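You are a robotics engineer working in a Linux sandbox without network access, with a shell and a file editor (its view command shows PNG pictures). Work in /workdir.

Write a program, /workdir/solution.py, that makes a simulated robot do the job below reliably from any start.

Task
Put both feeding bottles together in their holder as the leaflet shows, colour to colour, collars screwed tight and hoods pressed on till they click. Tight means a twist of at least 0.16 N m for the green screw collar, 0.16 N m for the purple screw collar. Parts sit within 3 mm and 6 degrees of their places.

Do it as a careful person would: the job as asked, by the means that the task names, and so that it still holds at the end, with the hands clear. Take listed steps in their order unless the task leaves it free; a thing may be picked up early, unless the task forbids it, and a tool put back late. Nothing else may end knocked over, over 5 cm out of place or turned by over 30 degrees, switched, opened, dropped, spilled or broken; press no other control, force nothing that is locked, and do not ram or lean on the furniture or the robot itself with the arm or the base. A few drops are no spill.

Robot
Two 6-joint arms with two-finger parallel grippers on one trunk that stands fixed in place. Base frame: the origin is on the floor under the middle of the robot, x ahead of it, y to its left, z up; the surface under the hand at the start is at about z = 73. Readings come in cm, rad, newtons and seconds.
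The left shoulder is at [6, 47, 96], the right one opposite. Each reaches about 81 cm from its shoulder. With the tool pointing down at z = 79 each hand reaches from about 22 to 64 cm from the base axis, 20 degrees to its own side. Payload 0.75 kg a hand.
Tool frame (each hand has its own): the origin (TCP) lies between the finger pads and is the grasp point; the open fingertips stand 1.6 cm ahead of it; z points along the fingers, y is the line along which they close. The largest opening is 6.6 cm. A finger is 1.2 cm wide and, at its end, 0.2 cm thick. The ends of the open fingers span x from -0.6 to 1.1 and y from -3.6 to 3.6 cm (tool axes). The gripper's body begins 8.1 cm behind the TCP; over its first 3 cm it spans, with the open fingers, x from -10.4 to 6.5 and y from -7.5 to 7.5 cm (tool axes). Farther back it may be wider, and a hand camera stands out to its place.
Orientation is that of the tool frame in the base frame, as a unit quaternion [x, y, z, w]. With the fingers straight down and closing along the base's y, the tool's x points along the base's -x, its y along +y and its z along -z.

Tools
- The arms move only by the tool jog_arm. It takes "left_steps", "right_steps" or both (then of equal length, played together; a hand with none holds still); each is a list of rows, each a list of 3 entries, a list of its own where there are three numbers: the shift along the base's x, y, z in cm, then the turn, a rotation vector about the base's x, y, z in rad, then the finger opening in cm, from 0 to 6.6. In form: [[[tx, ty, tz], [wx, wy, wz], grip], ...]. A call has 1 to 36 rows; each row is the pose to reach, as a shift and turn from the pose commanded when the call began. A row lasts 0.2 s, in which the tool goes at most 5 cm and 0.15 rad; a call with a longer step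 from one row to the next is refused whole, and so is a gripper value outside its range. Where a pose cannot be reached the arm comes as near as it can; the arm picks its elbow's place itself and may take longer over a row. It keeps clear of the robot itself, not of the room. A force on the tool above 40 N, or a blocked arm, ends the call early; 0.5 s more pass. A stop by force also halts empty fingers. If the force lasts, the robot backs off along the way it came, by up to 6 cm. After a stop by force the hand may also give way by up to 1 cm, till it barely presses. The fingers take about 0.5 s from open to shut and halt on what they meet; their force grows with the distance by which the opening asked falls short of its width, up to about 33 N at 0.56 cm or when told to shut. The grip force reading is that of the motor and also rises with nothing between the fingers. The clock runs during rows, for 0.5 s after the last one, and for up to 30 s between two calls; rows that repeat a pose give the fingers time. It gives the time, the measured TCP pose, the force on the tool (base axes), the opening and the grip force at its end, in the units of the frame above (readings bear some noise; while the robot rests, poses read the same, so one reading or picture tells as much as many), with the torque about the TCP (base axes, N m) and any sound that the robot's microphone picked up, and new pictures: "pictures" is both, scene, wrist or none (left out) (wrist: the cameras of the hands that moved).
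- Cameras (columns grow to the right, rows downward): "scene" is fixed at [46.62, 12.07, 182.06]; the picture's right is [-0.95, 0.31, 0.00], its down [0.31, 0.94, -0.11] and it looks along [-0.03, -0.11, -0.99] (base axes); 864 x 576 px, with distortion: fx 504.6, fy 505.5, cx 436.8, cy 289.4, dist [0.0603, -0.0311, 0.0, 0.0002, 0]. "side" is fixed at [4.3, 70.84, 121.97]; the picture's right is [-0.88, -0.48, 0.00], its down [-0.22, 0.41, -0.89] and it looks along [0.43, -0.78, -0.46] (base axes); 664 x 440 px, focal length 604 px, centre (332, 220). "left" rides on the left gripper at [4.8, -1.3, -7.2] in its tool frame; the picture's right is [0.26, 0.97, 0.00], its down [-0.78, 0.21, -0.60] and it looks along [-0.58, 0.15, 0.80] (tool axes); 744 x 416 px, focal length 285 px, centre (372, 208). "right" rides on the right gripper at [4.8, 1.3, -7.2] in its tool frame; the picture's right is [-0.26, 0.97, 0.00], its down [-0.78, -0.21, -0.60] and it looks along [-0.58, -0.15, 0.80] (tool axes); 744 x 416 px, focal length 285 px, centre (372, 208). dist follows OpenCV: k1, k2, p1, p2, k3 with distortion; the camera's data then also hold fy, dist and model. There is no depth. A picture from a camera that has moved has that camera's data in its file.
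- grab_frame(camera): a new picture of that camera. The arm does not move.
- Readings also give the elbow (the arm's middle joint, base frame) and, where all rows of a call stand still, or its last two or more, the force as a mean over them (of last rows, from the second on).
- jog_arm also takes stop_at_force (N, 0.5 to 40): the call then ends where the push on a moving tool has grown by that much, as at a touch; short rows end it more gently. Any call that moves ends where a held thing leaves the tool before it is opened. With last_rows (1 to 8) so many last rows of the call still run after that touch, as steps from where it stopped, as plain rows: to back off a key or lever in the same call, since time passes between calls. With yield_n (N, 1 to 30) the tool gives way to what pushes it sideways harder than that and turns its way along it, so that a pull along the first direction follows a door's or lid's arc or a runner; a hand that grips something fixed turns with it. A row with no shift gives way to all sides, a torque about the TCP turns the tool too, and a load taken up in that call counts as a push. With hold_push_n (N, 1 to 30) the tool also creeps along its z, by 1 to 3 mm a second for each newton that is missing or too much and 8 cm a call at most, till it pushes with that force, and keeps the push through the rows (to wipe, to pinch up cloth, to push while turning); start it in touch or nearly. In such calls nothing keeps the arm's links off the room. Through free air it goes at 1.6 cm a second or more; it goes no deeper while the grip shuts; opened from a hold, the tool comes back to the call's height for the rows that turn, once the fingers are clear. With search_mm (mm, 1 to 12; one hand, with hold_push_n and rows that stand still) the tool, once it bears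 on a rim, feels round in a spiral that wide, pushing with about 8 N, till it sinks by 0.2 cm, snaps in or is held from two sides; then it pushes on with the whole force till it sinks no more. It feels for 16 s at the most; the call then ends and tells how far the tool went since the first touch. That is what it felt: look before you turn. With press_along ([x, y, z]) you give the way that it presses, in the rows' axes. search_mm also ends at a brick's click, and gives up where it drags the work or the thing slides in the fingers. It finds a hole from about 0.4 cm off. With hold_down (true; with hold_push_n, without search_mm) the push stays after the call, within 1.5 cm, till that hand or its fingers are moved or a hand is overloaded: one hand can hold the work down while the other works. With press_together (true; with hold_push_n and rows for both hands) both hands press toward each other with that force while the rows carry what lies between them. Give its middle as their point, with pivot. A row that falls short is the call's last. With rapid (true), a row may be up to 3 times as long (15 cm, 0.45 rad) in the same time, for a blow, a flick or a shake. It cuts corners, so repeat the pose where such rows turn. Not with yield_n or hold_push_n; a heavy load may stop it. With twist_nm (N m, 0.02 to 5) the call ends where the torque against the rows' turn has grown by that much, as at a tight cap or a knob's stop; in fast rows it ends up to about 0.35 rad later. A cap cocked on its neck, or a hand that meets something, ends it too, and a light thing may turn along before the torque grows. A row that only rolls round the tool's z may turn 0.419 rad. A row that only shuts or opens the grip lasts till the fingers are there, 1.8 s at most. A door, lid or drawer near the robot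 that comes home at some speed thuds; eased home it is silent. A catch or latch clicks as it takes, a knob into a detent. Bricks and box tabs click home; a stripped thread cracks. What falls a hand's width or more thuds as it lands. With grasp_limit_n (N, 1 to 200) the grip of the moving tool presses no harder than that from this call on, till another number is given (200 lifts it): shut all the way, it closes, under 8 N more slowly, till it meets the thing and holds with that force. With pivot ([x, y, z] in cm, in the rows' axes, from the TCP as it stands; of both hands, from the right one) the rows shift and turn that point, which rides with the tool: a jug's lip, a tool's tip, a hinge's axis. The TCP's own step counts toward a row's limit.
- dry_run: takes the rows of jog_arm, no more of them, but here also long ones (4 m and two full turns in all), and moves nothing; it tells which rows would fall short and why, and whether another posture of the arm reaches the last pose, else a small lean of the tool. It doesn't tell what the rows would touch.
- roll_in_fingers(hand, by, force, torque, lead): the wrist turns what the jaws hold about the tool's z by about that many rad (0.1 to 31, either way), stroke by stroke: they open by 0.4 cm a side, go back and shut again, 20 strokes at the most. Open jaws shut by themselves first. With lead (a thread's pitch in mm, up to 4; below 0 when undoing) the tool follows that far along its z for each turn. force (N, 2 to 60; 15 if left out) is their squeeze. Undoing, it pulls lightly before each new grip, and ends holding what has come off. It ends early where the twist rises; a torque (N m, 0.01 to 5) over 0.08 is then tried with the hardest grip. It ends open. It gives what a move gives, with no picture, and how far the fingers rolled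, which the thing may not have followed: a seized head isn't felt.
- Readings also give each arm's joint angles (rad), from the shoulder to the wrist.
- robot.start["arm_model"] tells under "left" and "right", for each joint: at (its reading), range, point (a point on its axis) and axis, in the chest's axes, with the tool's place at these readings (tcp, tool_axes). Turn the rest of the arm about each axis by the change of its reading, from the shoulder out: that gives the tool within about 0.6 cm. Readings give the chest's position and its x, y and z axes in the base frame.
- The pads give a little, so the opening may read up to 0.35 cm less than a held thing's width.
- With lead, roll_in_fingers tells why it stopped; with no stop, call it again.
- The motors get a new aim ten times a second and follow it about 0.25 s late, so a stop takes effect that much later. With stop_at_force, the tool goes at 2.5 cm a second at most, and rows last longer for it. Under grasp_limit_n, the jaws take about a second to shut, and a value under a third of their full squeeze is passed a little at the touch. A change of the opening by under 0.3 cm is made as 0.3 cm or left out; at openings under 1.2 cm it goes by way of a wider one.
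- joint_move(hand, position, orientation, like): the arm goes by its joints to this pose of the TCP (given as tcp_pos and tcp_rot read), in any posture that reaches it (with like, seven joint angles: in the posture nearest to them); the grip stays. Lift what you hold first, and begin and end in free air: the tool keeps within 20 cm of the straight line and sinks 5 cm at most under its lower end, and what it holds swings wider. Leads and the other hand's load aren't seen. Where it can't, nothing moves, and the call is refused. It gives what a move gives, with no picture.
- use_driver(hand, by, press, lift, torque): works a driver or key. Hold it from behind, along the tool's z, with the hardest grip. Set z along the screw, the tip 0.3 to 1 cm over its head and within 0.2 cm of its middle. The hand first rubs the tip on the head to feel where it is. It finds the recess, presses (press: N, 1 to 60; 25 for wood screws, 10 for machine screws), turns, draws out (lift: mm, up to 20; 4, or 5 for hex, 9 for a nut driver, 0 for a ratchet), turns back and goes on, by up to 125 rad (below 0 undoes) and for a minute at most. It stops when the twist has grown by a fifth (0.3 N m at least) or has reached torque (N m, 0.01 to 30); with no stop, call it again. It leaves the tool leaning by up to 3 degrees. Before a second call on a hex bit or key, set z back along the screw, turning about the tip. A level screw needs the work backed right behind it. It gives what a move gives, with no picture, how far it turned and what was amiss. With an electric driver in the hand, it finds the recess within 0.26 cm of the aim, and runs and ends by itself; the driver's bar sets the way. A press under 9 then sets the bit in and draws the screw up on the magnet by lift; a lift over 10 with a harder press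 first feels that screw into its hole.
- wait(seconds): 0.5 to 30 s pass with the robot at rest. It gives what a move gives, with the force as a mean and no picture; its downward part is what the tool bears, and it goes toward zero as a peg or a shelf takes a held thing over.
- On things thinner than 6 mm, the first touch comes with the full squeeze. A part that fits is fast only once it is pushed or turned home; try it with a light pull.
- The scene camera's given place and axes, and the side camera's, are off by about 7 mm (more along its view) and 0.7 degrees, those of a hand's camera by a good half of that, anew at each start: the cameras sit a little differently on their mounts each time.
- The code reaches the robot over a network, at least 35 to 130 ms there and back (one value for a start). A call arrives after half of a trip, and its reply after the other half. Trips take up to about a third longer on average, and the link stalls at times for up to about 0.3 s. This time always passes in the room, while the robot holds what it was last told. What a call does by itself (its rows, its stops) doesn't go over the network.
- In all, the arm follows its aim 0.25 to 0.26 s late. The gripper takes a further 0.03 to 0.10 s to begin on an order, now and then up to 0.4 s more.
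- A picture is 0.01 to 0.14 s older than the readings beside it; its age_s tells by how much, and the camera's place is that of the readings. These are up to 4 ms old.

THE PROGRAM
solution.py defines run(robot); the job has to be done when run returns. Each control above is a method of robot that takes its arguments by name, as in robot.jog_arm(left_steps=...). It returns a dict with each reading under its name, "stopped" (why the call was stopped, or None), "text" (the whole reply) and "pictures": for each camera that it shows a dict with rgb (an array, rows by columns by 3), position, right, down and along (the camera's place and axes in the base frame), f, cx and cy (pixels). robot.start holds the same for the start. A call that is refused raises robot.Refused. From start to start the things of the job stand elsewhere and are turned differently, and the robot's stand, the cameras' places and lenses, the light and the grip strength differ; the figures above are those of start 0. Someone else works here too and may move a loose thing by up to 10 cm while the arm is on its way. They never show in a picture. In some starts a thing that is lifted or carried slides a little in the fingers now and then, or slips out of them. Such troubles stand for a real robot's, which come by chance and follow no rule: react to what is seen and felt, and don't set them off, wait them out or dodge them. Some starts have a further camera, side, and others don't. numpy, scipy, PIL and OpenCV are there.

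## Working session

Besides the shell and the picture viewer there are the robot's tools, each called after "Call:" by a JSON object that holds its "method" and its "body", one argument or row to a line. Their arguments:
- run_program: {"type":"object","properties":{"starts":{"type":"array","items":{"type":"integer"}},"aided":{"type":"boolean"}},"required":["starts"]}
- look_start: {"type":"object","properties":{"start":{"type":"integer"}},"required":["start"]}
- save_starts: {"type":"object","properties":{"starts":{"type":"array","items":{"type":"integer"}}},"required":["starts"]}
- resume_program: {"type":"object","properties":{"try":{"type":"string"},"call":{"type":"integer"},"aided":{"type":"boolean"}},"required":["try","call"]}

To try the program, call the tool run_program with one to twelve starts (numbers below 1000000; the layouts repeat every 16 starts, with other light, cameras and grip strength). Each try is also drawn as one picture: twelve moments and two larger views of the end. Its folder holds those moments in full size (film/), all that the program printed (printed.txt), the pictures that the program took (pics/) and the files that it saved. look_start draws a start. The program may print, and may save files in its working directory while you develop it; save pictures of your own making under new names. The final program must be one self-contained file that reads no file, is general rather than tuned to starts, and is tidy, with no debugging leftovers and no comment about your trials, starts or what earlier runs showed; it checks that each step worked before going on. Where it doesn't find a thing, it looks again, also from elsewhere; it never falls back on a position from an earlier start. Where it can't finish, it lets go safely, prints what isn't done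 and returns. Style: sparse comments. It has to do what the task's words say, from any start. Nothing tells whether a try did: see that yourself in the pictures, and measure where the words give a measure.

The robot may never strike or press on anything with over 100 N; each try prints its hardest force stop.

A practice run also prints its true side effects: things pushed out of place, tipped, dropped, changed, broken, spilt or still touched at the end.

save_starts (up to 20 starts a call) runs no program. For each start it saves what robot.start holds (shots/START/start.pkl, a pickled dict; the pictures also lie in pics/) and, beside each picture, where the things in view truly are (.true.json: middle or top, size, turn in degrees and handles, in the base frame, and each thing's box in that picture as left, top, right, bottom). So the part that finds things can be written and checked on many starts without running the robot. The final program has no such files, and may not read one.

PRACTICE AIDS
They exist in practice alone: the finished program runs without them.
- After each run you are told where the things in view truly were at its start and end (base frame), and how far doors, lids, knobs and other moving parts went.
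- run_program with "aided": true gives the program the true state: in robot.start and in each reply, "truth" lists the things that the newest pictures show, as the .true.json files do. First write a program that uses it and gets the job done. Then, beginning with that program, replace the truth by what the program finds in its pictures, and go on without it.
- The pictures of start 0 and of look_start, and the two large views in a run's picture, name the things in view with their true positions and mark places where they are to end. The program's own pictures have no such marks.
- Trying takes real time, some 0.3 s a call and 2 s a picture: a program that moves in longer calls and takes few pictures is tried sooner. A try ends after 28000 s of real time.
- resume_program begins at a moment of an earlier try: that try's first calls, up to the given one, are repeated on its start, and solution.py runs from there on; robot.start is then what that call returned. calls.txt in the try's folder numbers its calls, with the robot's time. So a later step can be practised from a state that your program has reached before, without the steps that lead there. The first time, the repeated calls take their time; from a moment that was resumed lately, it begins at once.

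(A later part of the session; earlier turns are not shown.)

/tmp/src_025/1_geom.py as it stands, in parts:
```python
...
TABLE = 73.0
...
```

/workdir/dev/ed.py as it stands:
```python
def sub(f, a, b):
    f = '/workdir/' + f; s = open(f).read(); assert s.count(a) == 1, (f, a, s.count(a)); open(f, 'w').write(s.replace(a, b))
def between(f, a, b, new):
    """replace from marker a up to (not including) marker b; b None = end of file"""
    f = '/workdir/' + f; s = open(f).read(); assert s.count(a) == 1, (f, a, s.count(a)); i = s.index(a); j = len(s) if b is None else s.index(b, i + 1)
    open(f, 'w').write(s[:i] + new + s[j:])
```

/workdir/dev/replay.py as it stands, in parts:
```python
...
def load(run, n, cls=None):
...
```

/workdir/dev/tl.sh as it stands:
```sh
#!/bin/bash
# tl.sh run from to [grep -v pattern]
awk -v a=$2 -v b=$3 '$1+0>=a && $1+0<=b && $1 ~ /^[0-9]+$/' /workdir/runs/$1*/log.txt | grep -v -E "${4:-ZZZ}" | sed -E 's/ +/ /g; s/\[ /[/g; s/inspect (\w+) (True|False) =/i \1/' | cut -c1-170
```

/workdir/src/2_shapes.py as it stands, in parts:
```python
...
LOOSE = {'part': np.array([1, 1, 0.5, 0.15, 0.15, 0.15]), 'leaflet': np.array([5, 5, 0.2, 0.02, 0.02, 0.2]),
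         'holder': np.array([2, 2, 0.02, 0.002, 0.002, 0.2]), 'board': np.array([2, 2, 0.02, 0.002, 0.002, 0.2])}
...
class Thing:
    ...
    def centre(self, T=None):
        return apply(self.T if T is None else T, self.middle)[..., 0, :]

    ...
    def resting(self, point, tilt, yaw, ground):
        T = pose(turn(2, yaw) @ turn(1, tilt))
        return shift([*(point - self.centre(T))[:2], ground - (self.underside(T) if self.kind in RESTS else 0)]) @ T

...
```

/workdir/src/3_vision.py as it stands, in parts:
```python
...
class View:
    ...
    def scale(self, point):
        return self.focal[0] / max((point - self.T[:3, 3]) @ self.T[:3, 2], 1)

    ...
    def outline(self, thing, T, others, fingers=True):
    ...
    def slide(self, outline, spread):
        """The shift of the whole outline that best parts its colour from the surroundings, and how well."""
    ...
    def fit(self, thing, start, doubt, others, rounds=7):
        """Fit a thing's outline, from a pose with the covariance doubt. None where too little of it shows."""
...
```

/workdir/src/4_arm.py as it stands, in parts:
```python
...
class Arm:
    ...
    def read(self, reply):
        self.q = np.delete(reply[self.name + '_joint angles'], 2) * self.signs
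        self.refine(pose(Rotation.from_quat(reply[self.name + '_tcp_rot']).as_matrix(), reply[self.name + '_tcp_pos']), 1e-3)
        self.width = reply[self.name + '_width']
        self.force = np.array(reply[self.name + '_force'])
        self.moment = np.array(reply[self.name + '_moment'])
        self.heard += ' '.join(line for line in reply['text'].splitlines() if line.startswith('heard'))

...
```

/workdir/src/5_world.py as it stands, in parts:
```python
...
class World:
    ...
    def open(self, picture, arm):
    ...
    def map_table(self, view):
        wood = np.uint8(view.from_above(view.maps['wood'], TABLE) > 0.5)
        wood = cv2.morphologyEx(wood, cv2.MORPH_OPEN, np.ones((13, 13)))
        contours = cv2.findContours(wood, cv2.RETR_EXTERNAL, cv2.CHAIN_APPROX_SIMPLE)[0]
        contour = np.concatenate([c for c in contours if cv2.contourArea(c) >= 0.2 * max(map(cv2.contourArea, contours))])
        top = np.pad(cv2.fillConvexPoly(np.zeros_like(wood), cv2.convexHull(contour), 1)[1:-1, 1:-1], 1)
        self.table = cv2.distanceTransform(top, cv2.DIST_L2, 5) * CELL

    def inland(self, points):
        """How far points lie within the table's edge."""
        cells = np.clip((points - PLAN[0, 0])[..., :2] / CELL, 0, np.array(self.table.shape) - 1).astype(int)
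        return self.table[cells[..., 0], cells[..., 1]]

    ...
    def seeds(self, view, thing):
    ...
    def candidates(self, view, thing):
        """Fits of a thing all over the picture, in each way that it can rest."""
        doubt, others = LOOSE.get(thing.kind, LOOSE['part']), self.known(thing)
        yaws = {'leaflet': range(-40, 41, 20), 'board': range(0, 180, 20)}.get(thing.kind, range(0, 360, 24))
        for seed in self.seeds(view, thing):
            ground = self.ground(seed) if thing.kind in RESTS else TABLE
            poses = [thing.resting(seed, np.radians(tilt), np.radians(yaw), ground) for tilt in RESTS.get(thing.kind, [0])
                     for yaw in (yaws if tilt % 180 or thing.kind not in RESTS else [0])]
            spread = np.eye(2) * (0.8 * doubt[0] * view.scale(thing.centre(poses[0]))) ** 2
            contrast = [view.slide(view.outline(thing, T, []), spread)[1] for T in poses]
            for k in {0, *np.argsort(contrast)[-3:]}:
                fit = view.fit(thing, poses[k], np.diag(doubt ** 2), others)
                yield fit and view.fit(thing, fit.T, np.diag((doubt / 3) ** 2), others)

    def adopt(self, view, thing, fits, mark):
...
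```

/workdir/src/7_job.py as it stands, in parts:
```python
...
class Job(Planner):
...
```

View /tmp/a.png

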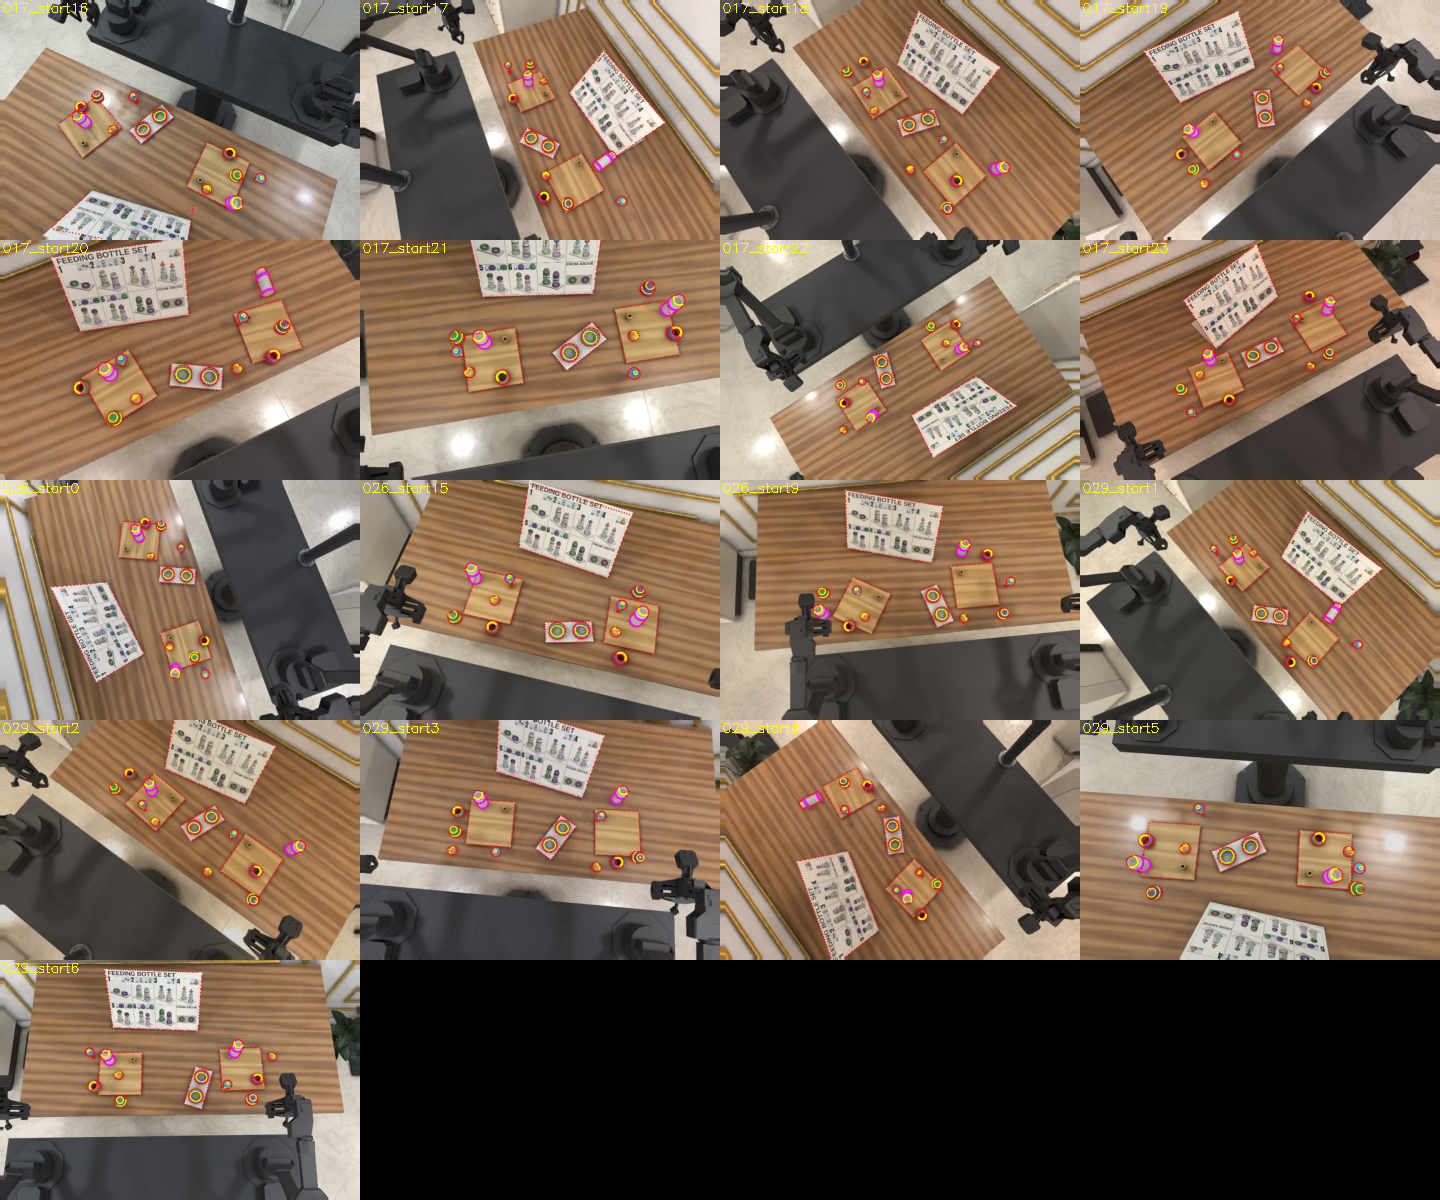

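```bash
cd /workdir; cat > /tmp/t.py <<'EOF'
exec(open('/workdir/dev/replay.py').read())
for name in ('029_start5','017_start16','017_start23','029_start2'):
    pic, truth = pickle.load(open(f'/workdir/runs/{name}/first.pkl', 'rb')); w = Job(Stub); v = w.open(pic, None); w.map_table(v); t=w.leaflet
    n=int(name.split('start')[1])%16
    tr=[x for f in glob.glob(f'/workdir/shots/{n}/pics/*.true.json') for x in (lambda j: j if isinstance(j,list) else j.get('things',[]))(json.load(open(f))) if 'leaflet' in x['name']]
    print(name, tr[:1] and {k:tr[0][k] for k in tr[0] if k in ('centre','middle','yaw','turn')}, [s[:2].tolist() for s in w.seeds(v,t)])
    for f in w.candidates(v,t):
        if f and f.score>.15: print('  ',t.centre(f.T),round(np.degrees(np.arctan2(f.T[1,0],f.T[0,0]))),round(f.score,2),round(f.share,2),w.inland(f.T[:3,3]))
EOF
python3 /tmp/t.py
```

```text
029_start5 [] [[81.5, -7.0], [51.0, 38.5], [50.0, -45.5]]
   [ 36.37 -45.4   86.31] 1 0.66 0.44 0.0
   [ 36.37 -45.7   86.31] 1 0.68 0.43 0.0
017_start16 [] [[83.5, -8.5], [45.5, -32.0]]
   [81.79  0.31 86.29] 10 0.88 0.54 12.782948
   [82.19  0.   86.24] 10 0.94 0.52 12.782948
   [ 32.81 -30.1   86.31] 0 0.64 0.64 0.0
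   [ 32.81 -31.97  86.31] 0 0.64 0.64 0.0
017_start23 [] [[76.5, -11.5]]
   [73.26 -9.54 86.31] 16 0.88 0.98 39.5
   [73.26 -9.54 86.32] 16 0.88 0.98 39.5
   [75.5  -4.88 86.28] 39 0.18 0.97 38.0
029_start2 [] [[79.0, -1.5]]
   [76.51  2.4  86.54] 10 0.92 0.79 30.756594
   [76.53  2.4  86.53] 10 0.91 0.79 30.756594
```

```bash
cd /workdir; cat > /tmp/t.py <<'EOF'
exec(open('/workdir/dev/replay.py').read())
for name in ('029_start5',):
    pic, truth = pickle.load(open(f'/workdir/runs/{name}/first.pkl', 'rb')); w = Job(Stub); v = w.open(pic, None); w.map_table(v); t=w.leaflet
    seed=w.seeds(v,t)[0]; doubt=LOOSE['leaflet']
    for dx in (0,6,12):
      for yaw in range(-40,41,20):
        T=t.resting(seed+[dx,0,0],0,np.radians(yaw),TABLE); spread = np.eye(2) * (0.8 * doubt[0] * v.scale(t.centre(T))) ** 2
        f=v.fit(t,T,np.diag(doubt**2),[]); g=f and v.fit(t,f.T,np.diag((doubt/3)**2),[])
        print(dx,yaw,round(v.slide(v.outline(t,T,[]),spread)[1],2), *[h and (t.centre(h.T)[:2].round().tolist(),round(np.degrees(np.arctan2(h.T[1,0],h.T[0,0]))),round(float(h.score),2),round(float(h.share),2)) for h in (f,g)])
EOF
python3 /tmp/t.py
```

```text
0 -40 0.33 ([86.0, 3.0], -47, 0.04, 0.49) ([86.0, 2.0], -45, 0.05, 0.48)
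0 -20 0.58 ([83.0, 2.0], -25, 0.08, 0.55) ([83.0, 3.0], -26, 0.06, 0.56)
0 0 0.9 ([82.0, 0.0], -7, 0.95, 0.57) ([82.0, 1.0], -14, 0.1, 0.6)
0 20 0.47 ([80.0, -2.0], 9, 0.08, 0.63) ([82.0, -1.0], 1, 0.15, 0.55)
0 40 0.48 ([85.0, -4.0], 29, 0.04, 0.51) ([87.0, -3.0], 28, 0.05, 0.45)
6 -40 0.37 ([89.0, -1.0], -42, 0.06, 0.44) ([89.0, -1.0], -38, 0.08, 0.42)
6 -20 0.66 ([82.0, 0.0], -7, 0.66, 0.55) ([82.0, 1.0], -13, 0.11, 0.6)
6 0 0.87 ([82.0, 0.0], -7, 0.95, 0.57) ([82.0, 0.0], -7, 0.12, 0.6)
6 20 0.45 ([86.0, -0.0], 11, 0.07, 0.47) ([84.0, -2.0], 12, 0.06, 0.51)
6 40 0.39 ([87.0, -12.0], 48, 0.05, 0.22) ([88.0, -10.0], 44, 0.04, 0.19)
12 -40 0.49 ([89.0, -2.0], -37, 0.03, 0.43) ([89.0, -1.0], -39, 0.05, 0.44)
12 -20 0.7 ([83.0, 2.0], -27, 0.05, 0.57) ([84.0, 2.0], -24, 0.08, 0.55)
12 0 0.83 ([82.0, 0.0], -7, 0.95, 0.57) ([82.0, 0.0], -7, 0.45, 0.56)
12 20 0.44 ([84.0, -9.0], 24, 0.07, 0.53) ([85.0, -9.0], 24, 0.04, 0.5)
12 40 0.44 ([87.0, -15.0], 50, 0.08, 0.24) ([87.0, -15.0], 49, 0.07, 0.22)
```

```bash
cd /workdir; PYTHONPATH=dev python3 - <<'EOF'
from ed import *
sub('src/5_world.py', """                yield fit and view.fit(thing, fit.T, np.diag((doubt / 3) ** 2), others)
""", """                if fit:
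                    yield from (fit, view.fit(thing, fit.T, np.diag((doubt / 3) ** 2), others))
""")
EOF
grep -E "atea" runs/029_start4/log.txt | sed -E 's/ +/ /g' | awk '$1<345' | sed -E 's/^ ?([0-9]+) (pic[0-9]+ \w+).*[^a]( atea.*)/\1 \2 \3/' | cut -c1-150 | grep -E "ADOPT|inspect|None|find|plan" | head -40
```

```text
67 pic67 None  atea!29
 67 inspect atea = True 0.39/1.00 tw[ -1.54 -4.44 -16.53] at [ 41.46 -21.31 72.99] tilt 1.9 true [41.7, -21.1, 75.0] 0 err [-2.44 -2.75 -0.12]
98 pic98 None  atea43
 98 ADOPT atea mark 0.35 [ -0.38 0.6 -1.72 91.94 -73.65 -71.98]
 98 inspect atea = True at [46.76 16.72 73.8 ] tilt 2.4 true [46.8, 17.0, 75.8] 0 err [-0.43 -3.64 -0.06]
129 pic129 None  atea37
208 pic208 None  atea!25
208 ADOPT atea mark 0.48 [ 5.34 38. 0.93 12.91 3.03 -1.19]
208 inspect atea = True at [46.75 16.6 73.9 ] tilt 14.3 true [46.8, 17.0, 75.8] 0 err [ 0.61 -8.83 0.4 ]
279 plan atea gbot = plan(5.9 L tip0.55 lean25 goal[42.93 -5.09 85.22] tilt0) 
281 inspect atea True = True 0.70/0.83 tw[-2.48 5.79 -0.71] at [46.62 16.73 73.78] tilt 1.1 true [46.8, 17.0, 75.8] 0 err [-1.88 -3.05 -0.25]
281 plan atea gbot = plan(5.8 L tip0.55 lean20 goal[42.93 -5.09 85.22] tilt0) 
283 inspect atea True = True 0.68/0.88 tw[ 0.27 -0.02 -0.4 ] at [46.61 16.72 73.79] tilt 0.0 true [46.8, 17.0, 75.8] 0 err [-1.91 -2.8 -0.09]
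283 plan atea gbot = plan(5.6 L tip0.55 lean20 goal[42.93 -5.09 85.22] tilt0) 
287 inspect atea False = True 0.54/0.92 tw[ 0.21 -0.29 -0.29] at [46.61 16.72 73.79] tilt 0.0 true [46.8, 17.0, 75.8] 0 err [-1.88 -2.8 -0.07]
293 inspect atea False = True 0.61/1.00 tw[ 0.32 -2.09 -0.93] at [46.78 16.59 76.99] tilt 0.4 true [46.9, 16.9, 79.0] 0 err [-1.34 -3.24 -0.1 ]
293 < pick atea gbot = plan(5.6 L tip0.55 lean20 goal[42.93 -5.09 85.22] tilt0) 
295 inspect atea False = True 0.59/0.98 tw[ 0.36 -0.73 -0.58] at [33.62 -4.96 88.26] tilt 0.7 true [33.8, -4.6, 90.3] 0 err [-1.64 -3.83 -0.42]
297 inspect atea False = True 0.65/0.98 tw[ 0.61 -0.41 -0.54] at [43.18 -4.97 88.74] tilt 0.9 true [43.4, -4.6, 90.9] 1 err [-2.03 -3.94 -1.61]
307 inspect atea False = True 0.67/0.98 tw[ 0.08 -0.01 0.17] at [43.06 -5.24 87.13] tilt 0.7 true [43.2, -4.8, 89.3] 2 err [-1.59 -4.18 -1.7 ]
315 inspect atea False = True 0.64/0.98 tw[ 0.73 -1.38 0.53] at [42.97 -5.26 85.41] tilt 3.8 true [43.2, -5.0, 87.4] 7 err [-1.75 -3.79 0.02]
318 inspect atea False = True 0.74/0.72 tw[-0.66 1.83 -3.6 ] at [42.93 -5.13 85.08] tilt 1.6 true [43.1, -4.8, 87.2] 0 err [-1.5 -3.84 -1.22]
320 inspect atea False = True 0.72/0.72 tw[ 0.01 0.01 -0.27] at [42.93 -5.14 85.07] tilt 1.2 true [43.1, -4.8, 87.2] 0 err [-1.53 -3.77 -1.3 ]
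322 pic322 None  atea!2
322 inspect atea = False 0.02/1.00 tw[-0.13 -0.03 0.42] at [46.65 16.64 73.72] tilt 0.8 true [43.1, -4.8, 87.2] 0 err [ 35.55 214.68 -114.83]
322 plan atea pbot = plan(102.0 L tip0.55 lean25 goal[52. 2. 73.] tilt0) 
324 inspect atea True = False 0.00/1.00 tw[ 0.03 -0.02 -0. ] at [46.66 16.64 73.72] tilt 0.8 true [43.1, -4.8, 87.2] 0 err [ 35.58 214.69 -114.83]
324 > find atea
326 plan atea pbot = plan(1.4 R tip0.55 lean0 goal[ 47.43 -13.58 85.25] tilt0) 
328 inspect atea True = True 0.57/1.00 tw[ 0.77 -2.62 0.31] at [ 41.41 -21.39 72.97] tilt 6.5 true [41.7, -21.1, 75.0] 0 err [-4.44 -4.61 -0.42]
328 plan atea pbot = plan(1.0 R tip0.55 lean0 goal[ 47.43 -13.58 85.25] tilt0) 
331 inspect atea False = True 0.62/1.00 tw[ 0.99 0.58 -0.16] at [ 41.38 -21.44 72.89] tilt 3.6 true [41.7, -21.1, 75.0] 0 err [-4. -4.43 -1.12]
336 inspect atea False = True 0.41/1.00 tw[ 2.3 -0.23 -0.91] at [ 41.68 -21.38 75.78] tilt 1.9 true [42.1, -21.0, 78.1] 1 err [-4.63 -4.36 -3.2 ]
336 < pick atea pbot = plan(1.0 R tip0.55 lean0 goal[ 47.43 -13.58 85.25] tilt0) 
338 inspect atea False = True 0.51/0.94 tw[0.8 1.02 1.18] at [ 38.44 -13.49 88.67] tilt 1.2 true [38.8, -13.0, 90.9] 1 err [-3.49 -4.5 -2.28]
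340 inspect atea False = True 0.55/0.95 tw[0.25 0.08 0.86] at [ 47.43 -13.58 88.7 ] tilt 0.5 true [47.7, -13.1, 90.8] 1 err [-2.84 -4.8 -0.99]
342 inspect atea False = True 0.57/0.95 tw[0.16 0.35 0.47] at [ 47.38 -13.34 87.07] tilt 0.8 true [47.7, -12.9, 89.2] 0 err [-3.22 -4.1 -1.27]
```

```bash
cd /workdir; dev/tl.sh 029_start2 360 425 "pic|misfit|travel|settle| i gbot|inspect gbot|press L 30" | sed -E 's/M\[.*q5/q5/; s/tw\[[^]]*\]//' | cut -c1-130
```

```text
360 press R 30 = w4.05 at [38.19 -2.43 87.44] F[-3.3 -4.8 25.2] q5 -2.44 lag 4
361 STOPPED stopped in row 28 (right hand): the torque grew by the amount asked; the commanded pose is now the measured one [0.02,
362 jaws R 4.60 = w4.64 at [38.68 -2.39 87.5 ] F[-1. -1.6 -0.4] q5 1.07 lag 4
363 move R = miss [-0.45 -1.66 -2.99 -0.57 0.25 -0.07] F-2
364 roll R -3.52 = w4.64 at [38.41 -2.31 89.02] F[4.5 5.4 -0.1] q5 -2.44 lag -1
365 move R = miss [0.86 -0.02 -1.38 0.26 -0.03 0.13] F0
366 i gcol True 0.52/0.75  at [38.36 -2.42 83.79] tilt 0.1 true [38.0, -2.1, 85.0] 0 err [3.57 -3.17 1.15]
367 move R = miss [0.2 0.06 2.33 0.14 0.15 0.3 ] F5
368 press R 6 = w4.64 at [38.21 -2.43 87.45] F[0. 0.2 8.5] q5 -2.45 lag 9
369 jaws R 0 = w4.03 at [38.2 -2.45 87.46] F[-2.8 -3.8 6.8] q5 -2.45 lag 9
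370 press R 30 = w4.03 at [38.21 -2.43 87.45] F[1.1 -0.9 20.5] q5 -2.45 lag 9
371 press R 30 = w4.03 at [38.21 -2.44 87.43] F[-3.2 -5.2 29.5] q5 -2.44 lag 9
372 press R 30 = w4.03 at [38.21 -2.44 87.42] F[-0.2 -1.1 31.4] q5 -2.45 lag 9
373 STOPPED stopped in row 17 (right hand): the torque grew by the amount asked; the commanded pose is now the measured one [0.01,
374 jaws R 4.60 = w4.64 at [38.42 -2.17 87.48] F[-1. -2.9 0.4] q5 -0.42 lag 4
375 move R = miss [-0.34 -1.75 -3.89 -0.67 0.23 0.1 ] F-2
376 roll R -2.03 = w4.64 at [38.23 -2.44 89.08] F[1.4 0.8 -0.9] q5 -2.44 lag -2
377 move R = miss [-0.06 0.48 -0.46 -0.01 -0.08 0.59] F2
378 i gcol True 0.49/0.76  at [38.35 -2.41 83.81] tilt 0.1 true [38.0, -2.1, 85.0] 0 err [3.53 -3.04 1.37]
384 move R = miss [-0.22 1.13 2.33 0.08 -0.13 0.18] F9
385 press R 6 = w4.64 at [38.12 -2.34 87.46] F[0.6 -0.5 4. ] q5 -2.44 lag 8
386 jaws R 0 = w4.03 at [38.14 -2.37 87.52] F[0.8 0.1 4.2] q5 -2.44 lag 8
387 press R 30 = w4.03 at [38.17 -2.37 87.49] F[1.2 1. 17.3] q5 -2.44 lag 8
388 press R 30 = w4.03 at [38.18 -2.43 87.46] F[-1.3 -2.1 25.8] q5 -2.44 lag 7
389 press R 30 = w4.03 at [38.17 -2.45 87.45] F[0.3 -1.5 31.1] q5 -2.44 lag 8
390 STOPPED stopped in row 18 (right hand): the torque grew by the amount asked; the commanded pose is now the measured one [-0.02
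391 jaws R 4.60 = w4.64 at [38.47 -2.16 87.48] F[-1.3 -2. 0.1] q5 -0.13 lag 13
392 move R = miss [-0.29 -2.2 -4.17 -0.68 0.19 0.16] F-2
393 roll R -2.31 = w4.64 at [38.27 -2.41 89.1 ] F[3.3 4.3 -0.5] q5 -2.44 lag 13
393 TROUBLE the green collar is not screwed down
393 > recover 
394 jaws R 6.60 = w6.59 at [38.22 -2.51 89.15] F[1.6 1.2 -0.3] q5 -2.45 lag 18
395 move R = miss [-2.39 -2.87 -2.53 -0.18 0.21 -0.01] F-0
395 > screw green
395 > over gcol green 4.60
397 i gcol True 0.76/0.92  at [38.36 -2.41 83.8 ] tilt 0.1 true [38.0, -2.1, 85.0] 0 err [3.54 -3.13 1.22]
397 < over gcol green 4.60 = (R ) 
398 move R = miss [1.73 3.12 0.48 0.39 -0.2 -0.01] F2
399 i gcol True 0.59/0.73  at [38.37 -2.42 83.73] tilt 0.1 true [38.0, -2.1, 85.0] 0 err [3.64 -3.23 0.58]
407 move R = miss [2.42 3.18 8.02 0.64 -0.59 -0.01] F2
408 press R 6 = w4.6 at [38.34 -2.18 88. ] F[3.6 4.5 4.2] q5 -2.44 lag 18
409 jaws R 0 = w2.69 at [38.46 -2.28 88.14] F[3.3 3.8 5.6] q5 -2.44 lag 18
409 TROUBLE the grip on the green collar is wrong
409 > recover 
410 jaws R 6.60 = w6.59 at [38.3 -2.33 88.07] F[-0.9 -1.4 0. ] q5 -2.44 lag 19
411 move R = miss [-0.39 -1.11 3.9 0.35 -0.32 -0.01] F-3
411 > screw green
411 > over gcol green 4.60
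413 i gcol True 0.71/0.93  at [38.36 -2.43 83.73] tilt 0.1 true [38.0, -2.1, 85.0] 0 err [3.63 -3.31 0.52]
413 < over gcol green 4.60 = (R ) 
414 move R = miss [1.83 3.99 1.09 0.41 -0.2 0.33] F2
415 i gcol True 0.51/0.74  at [38.37 -2.43 83.75] tilt 0.1 true [38.0, -2.1, 85.0] 0 err [3.67 -3.33 0.78]
422 move R = miss [0.36 0.5 2.5 0.06 -0.41 0.21] F10
423 press R 6 = w4.6 at [38.17 -2.28 87.49] F[2.1 3.1 3.1] q5 -2.44 lag 16
424 jaws R 0 = w4.03 at [38.11 -2.42 87.57] F[-4.5 -6.1 -0.1] q5 -2.44 lag 17
425 press R 30 = w4.03 at [38.11 -2.41 87.55] F[-2. -3.1 12.7] q5 -2.44 lag 18
```

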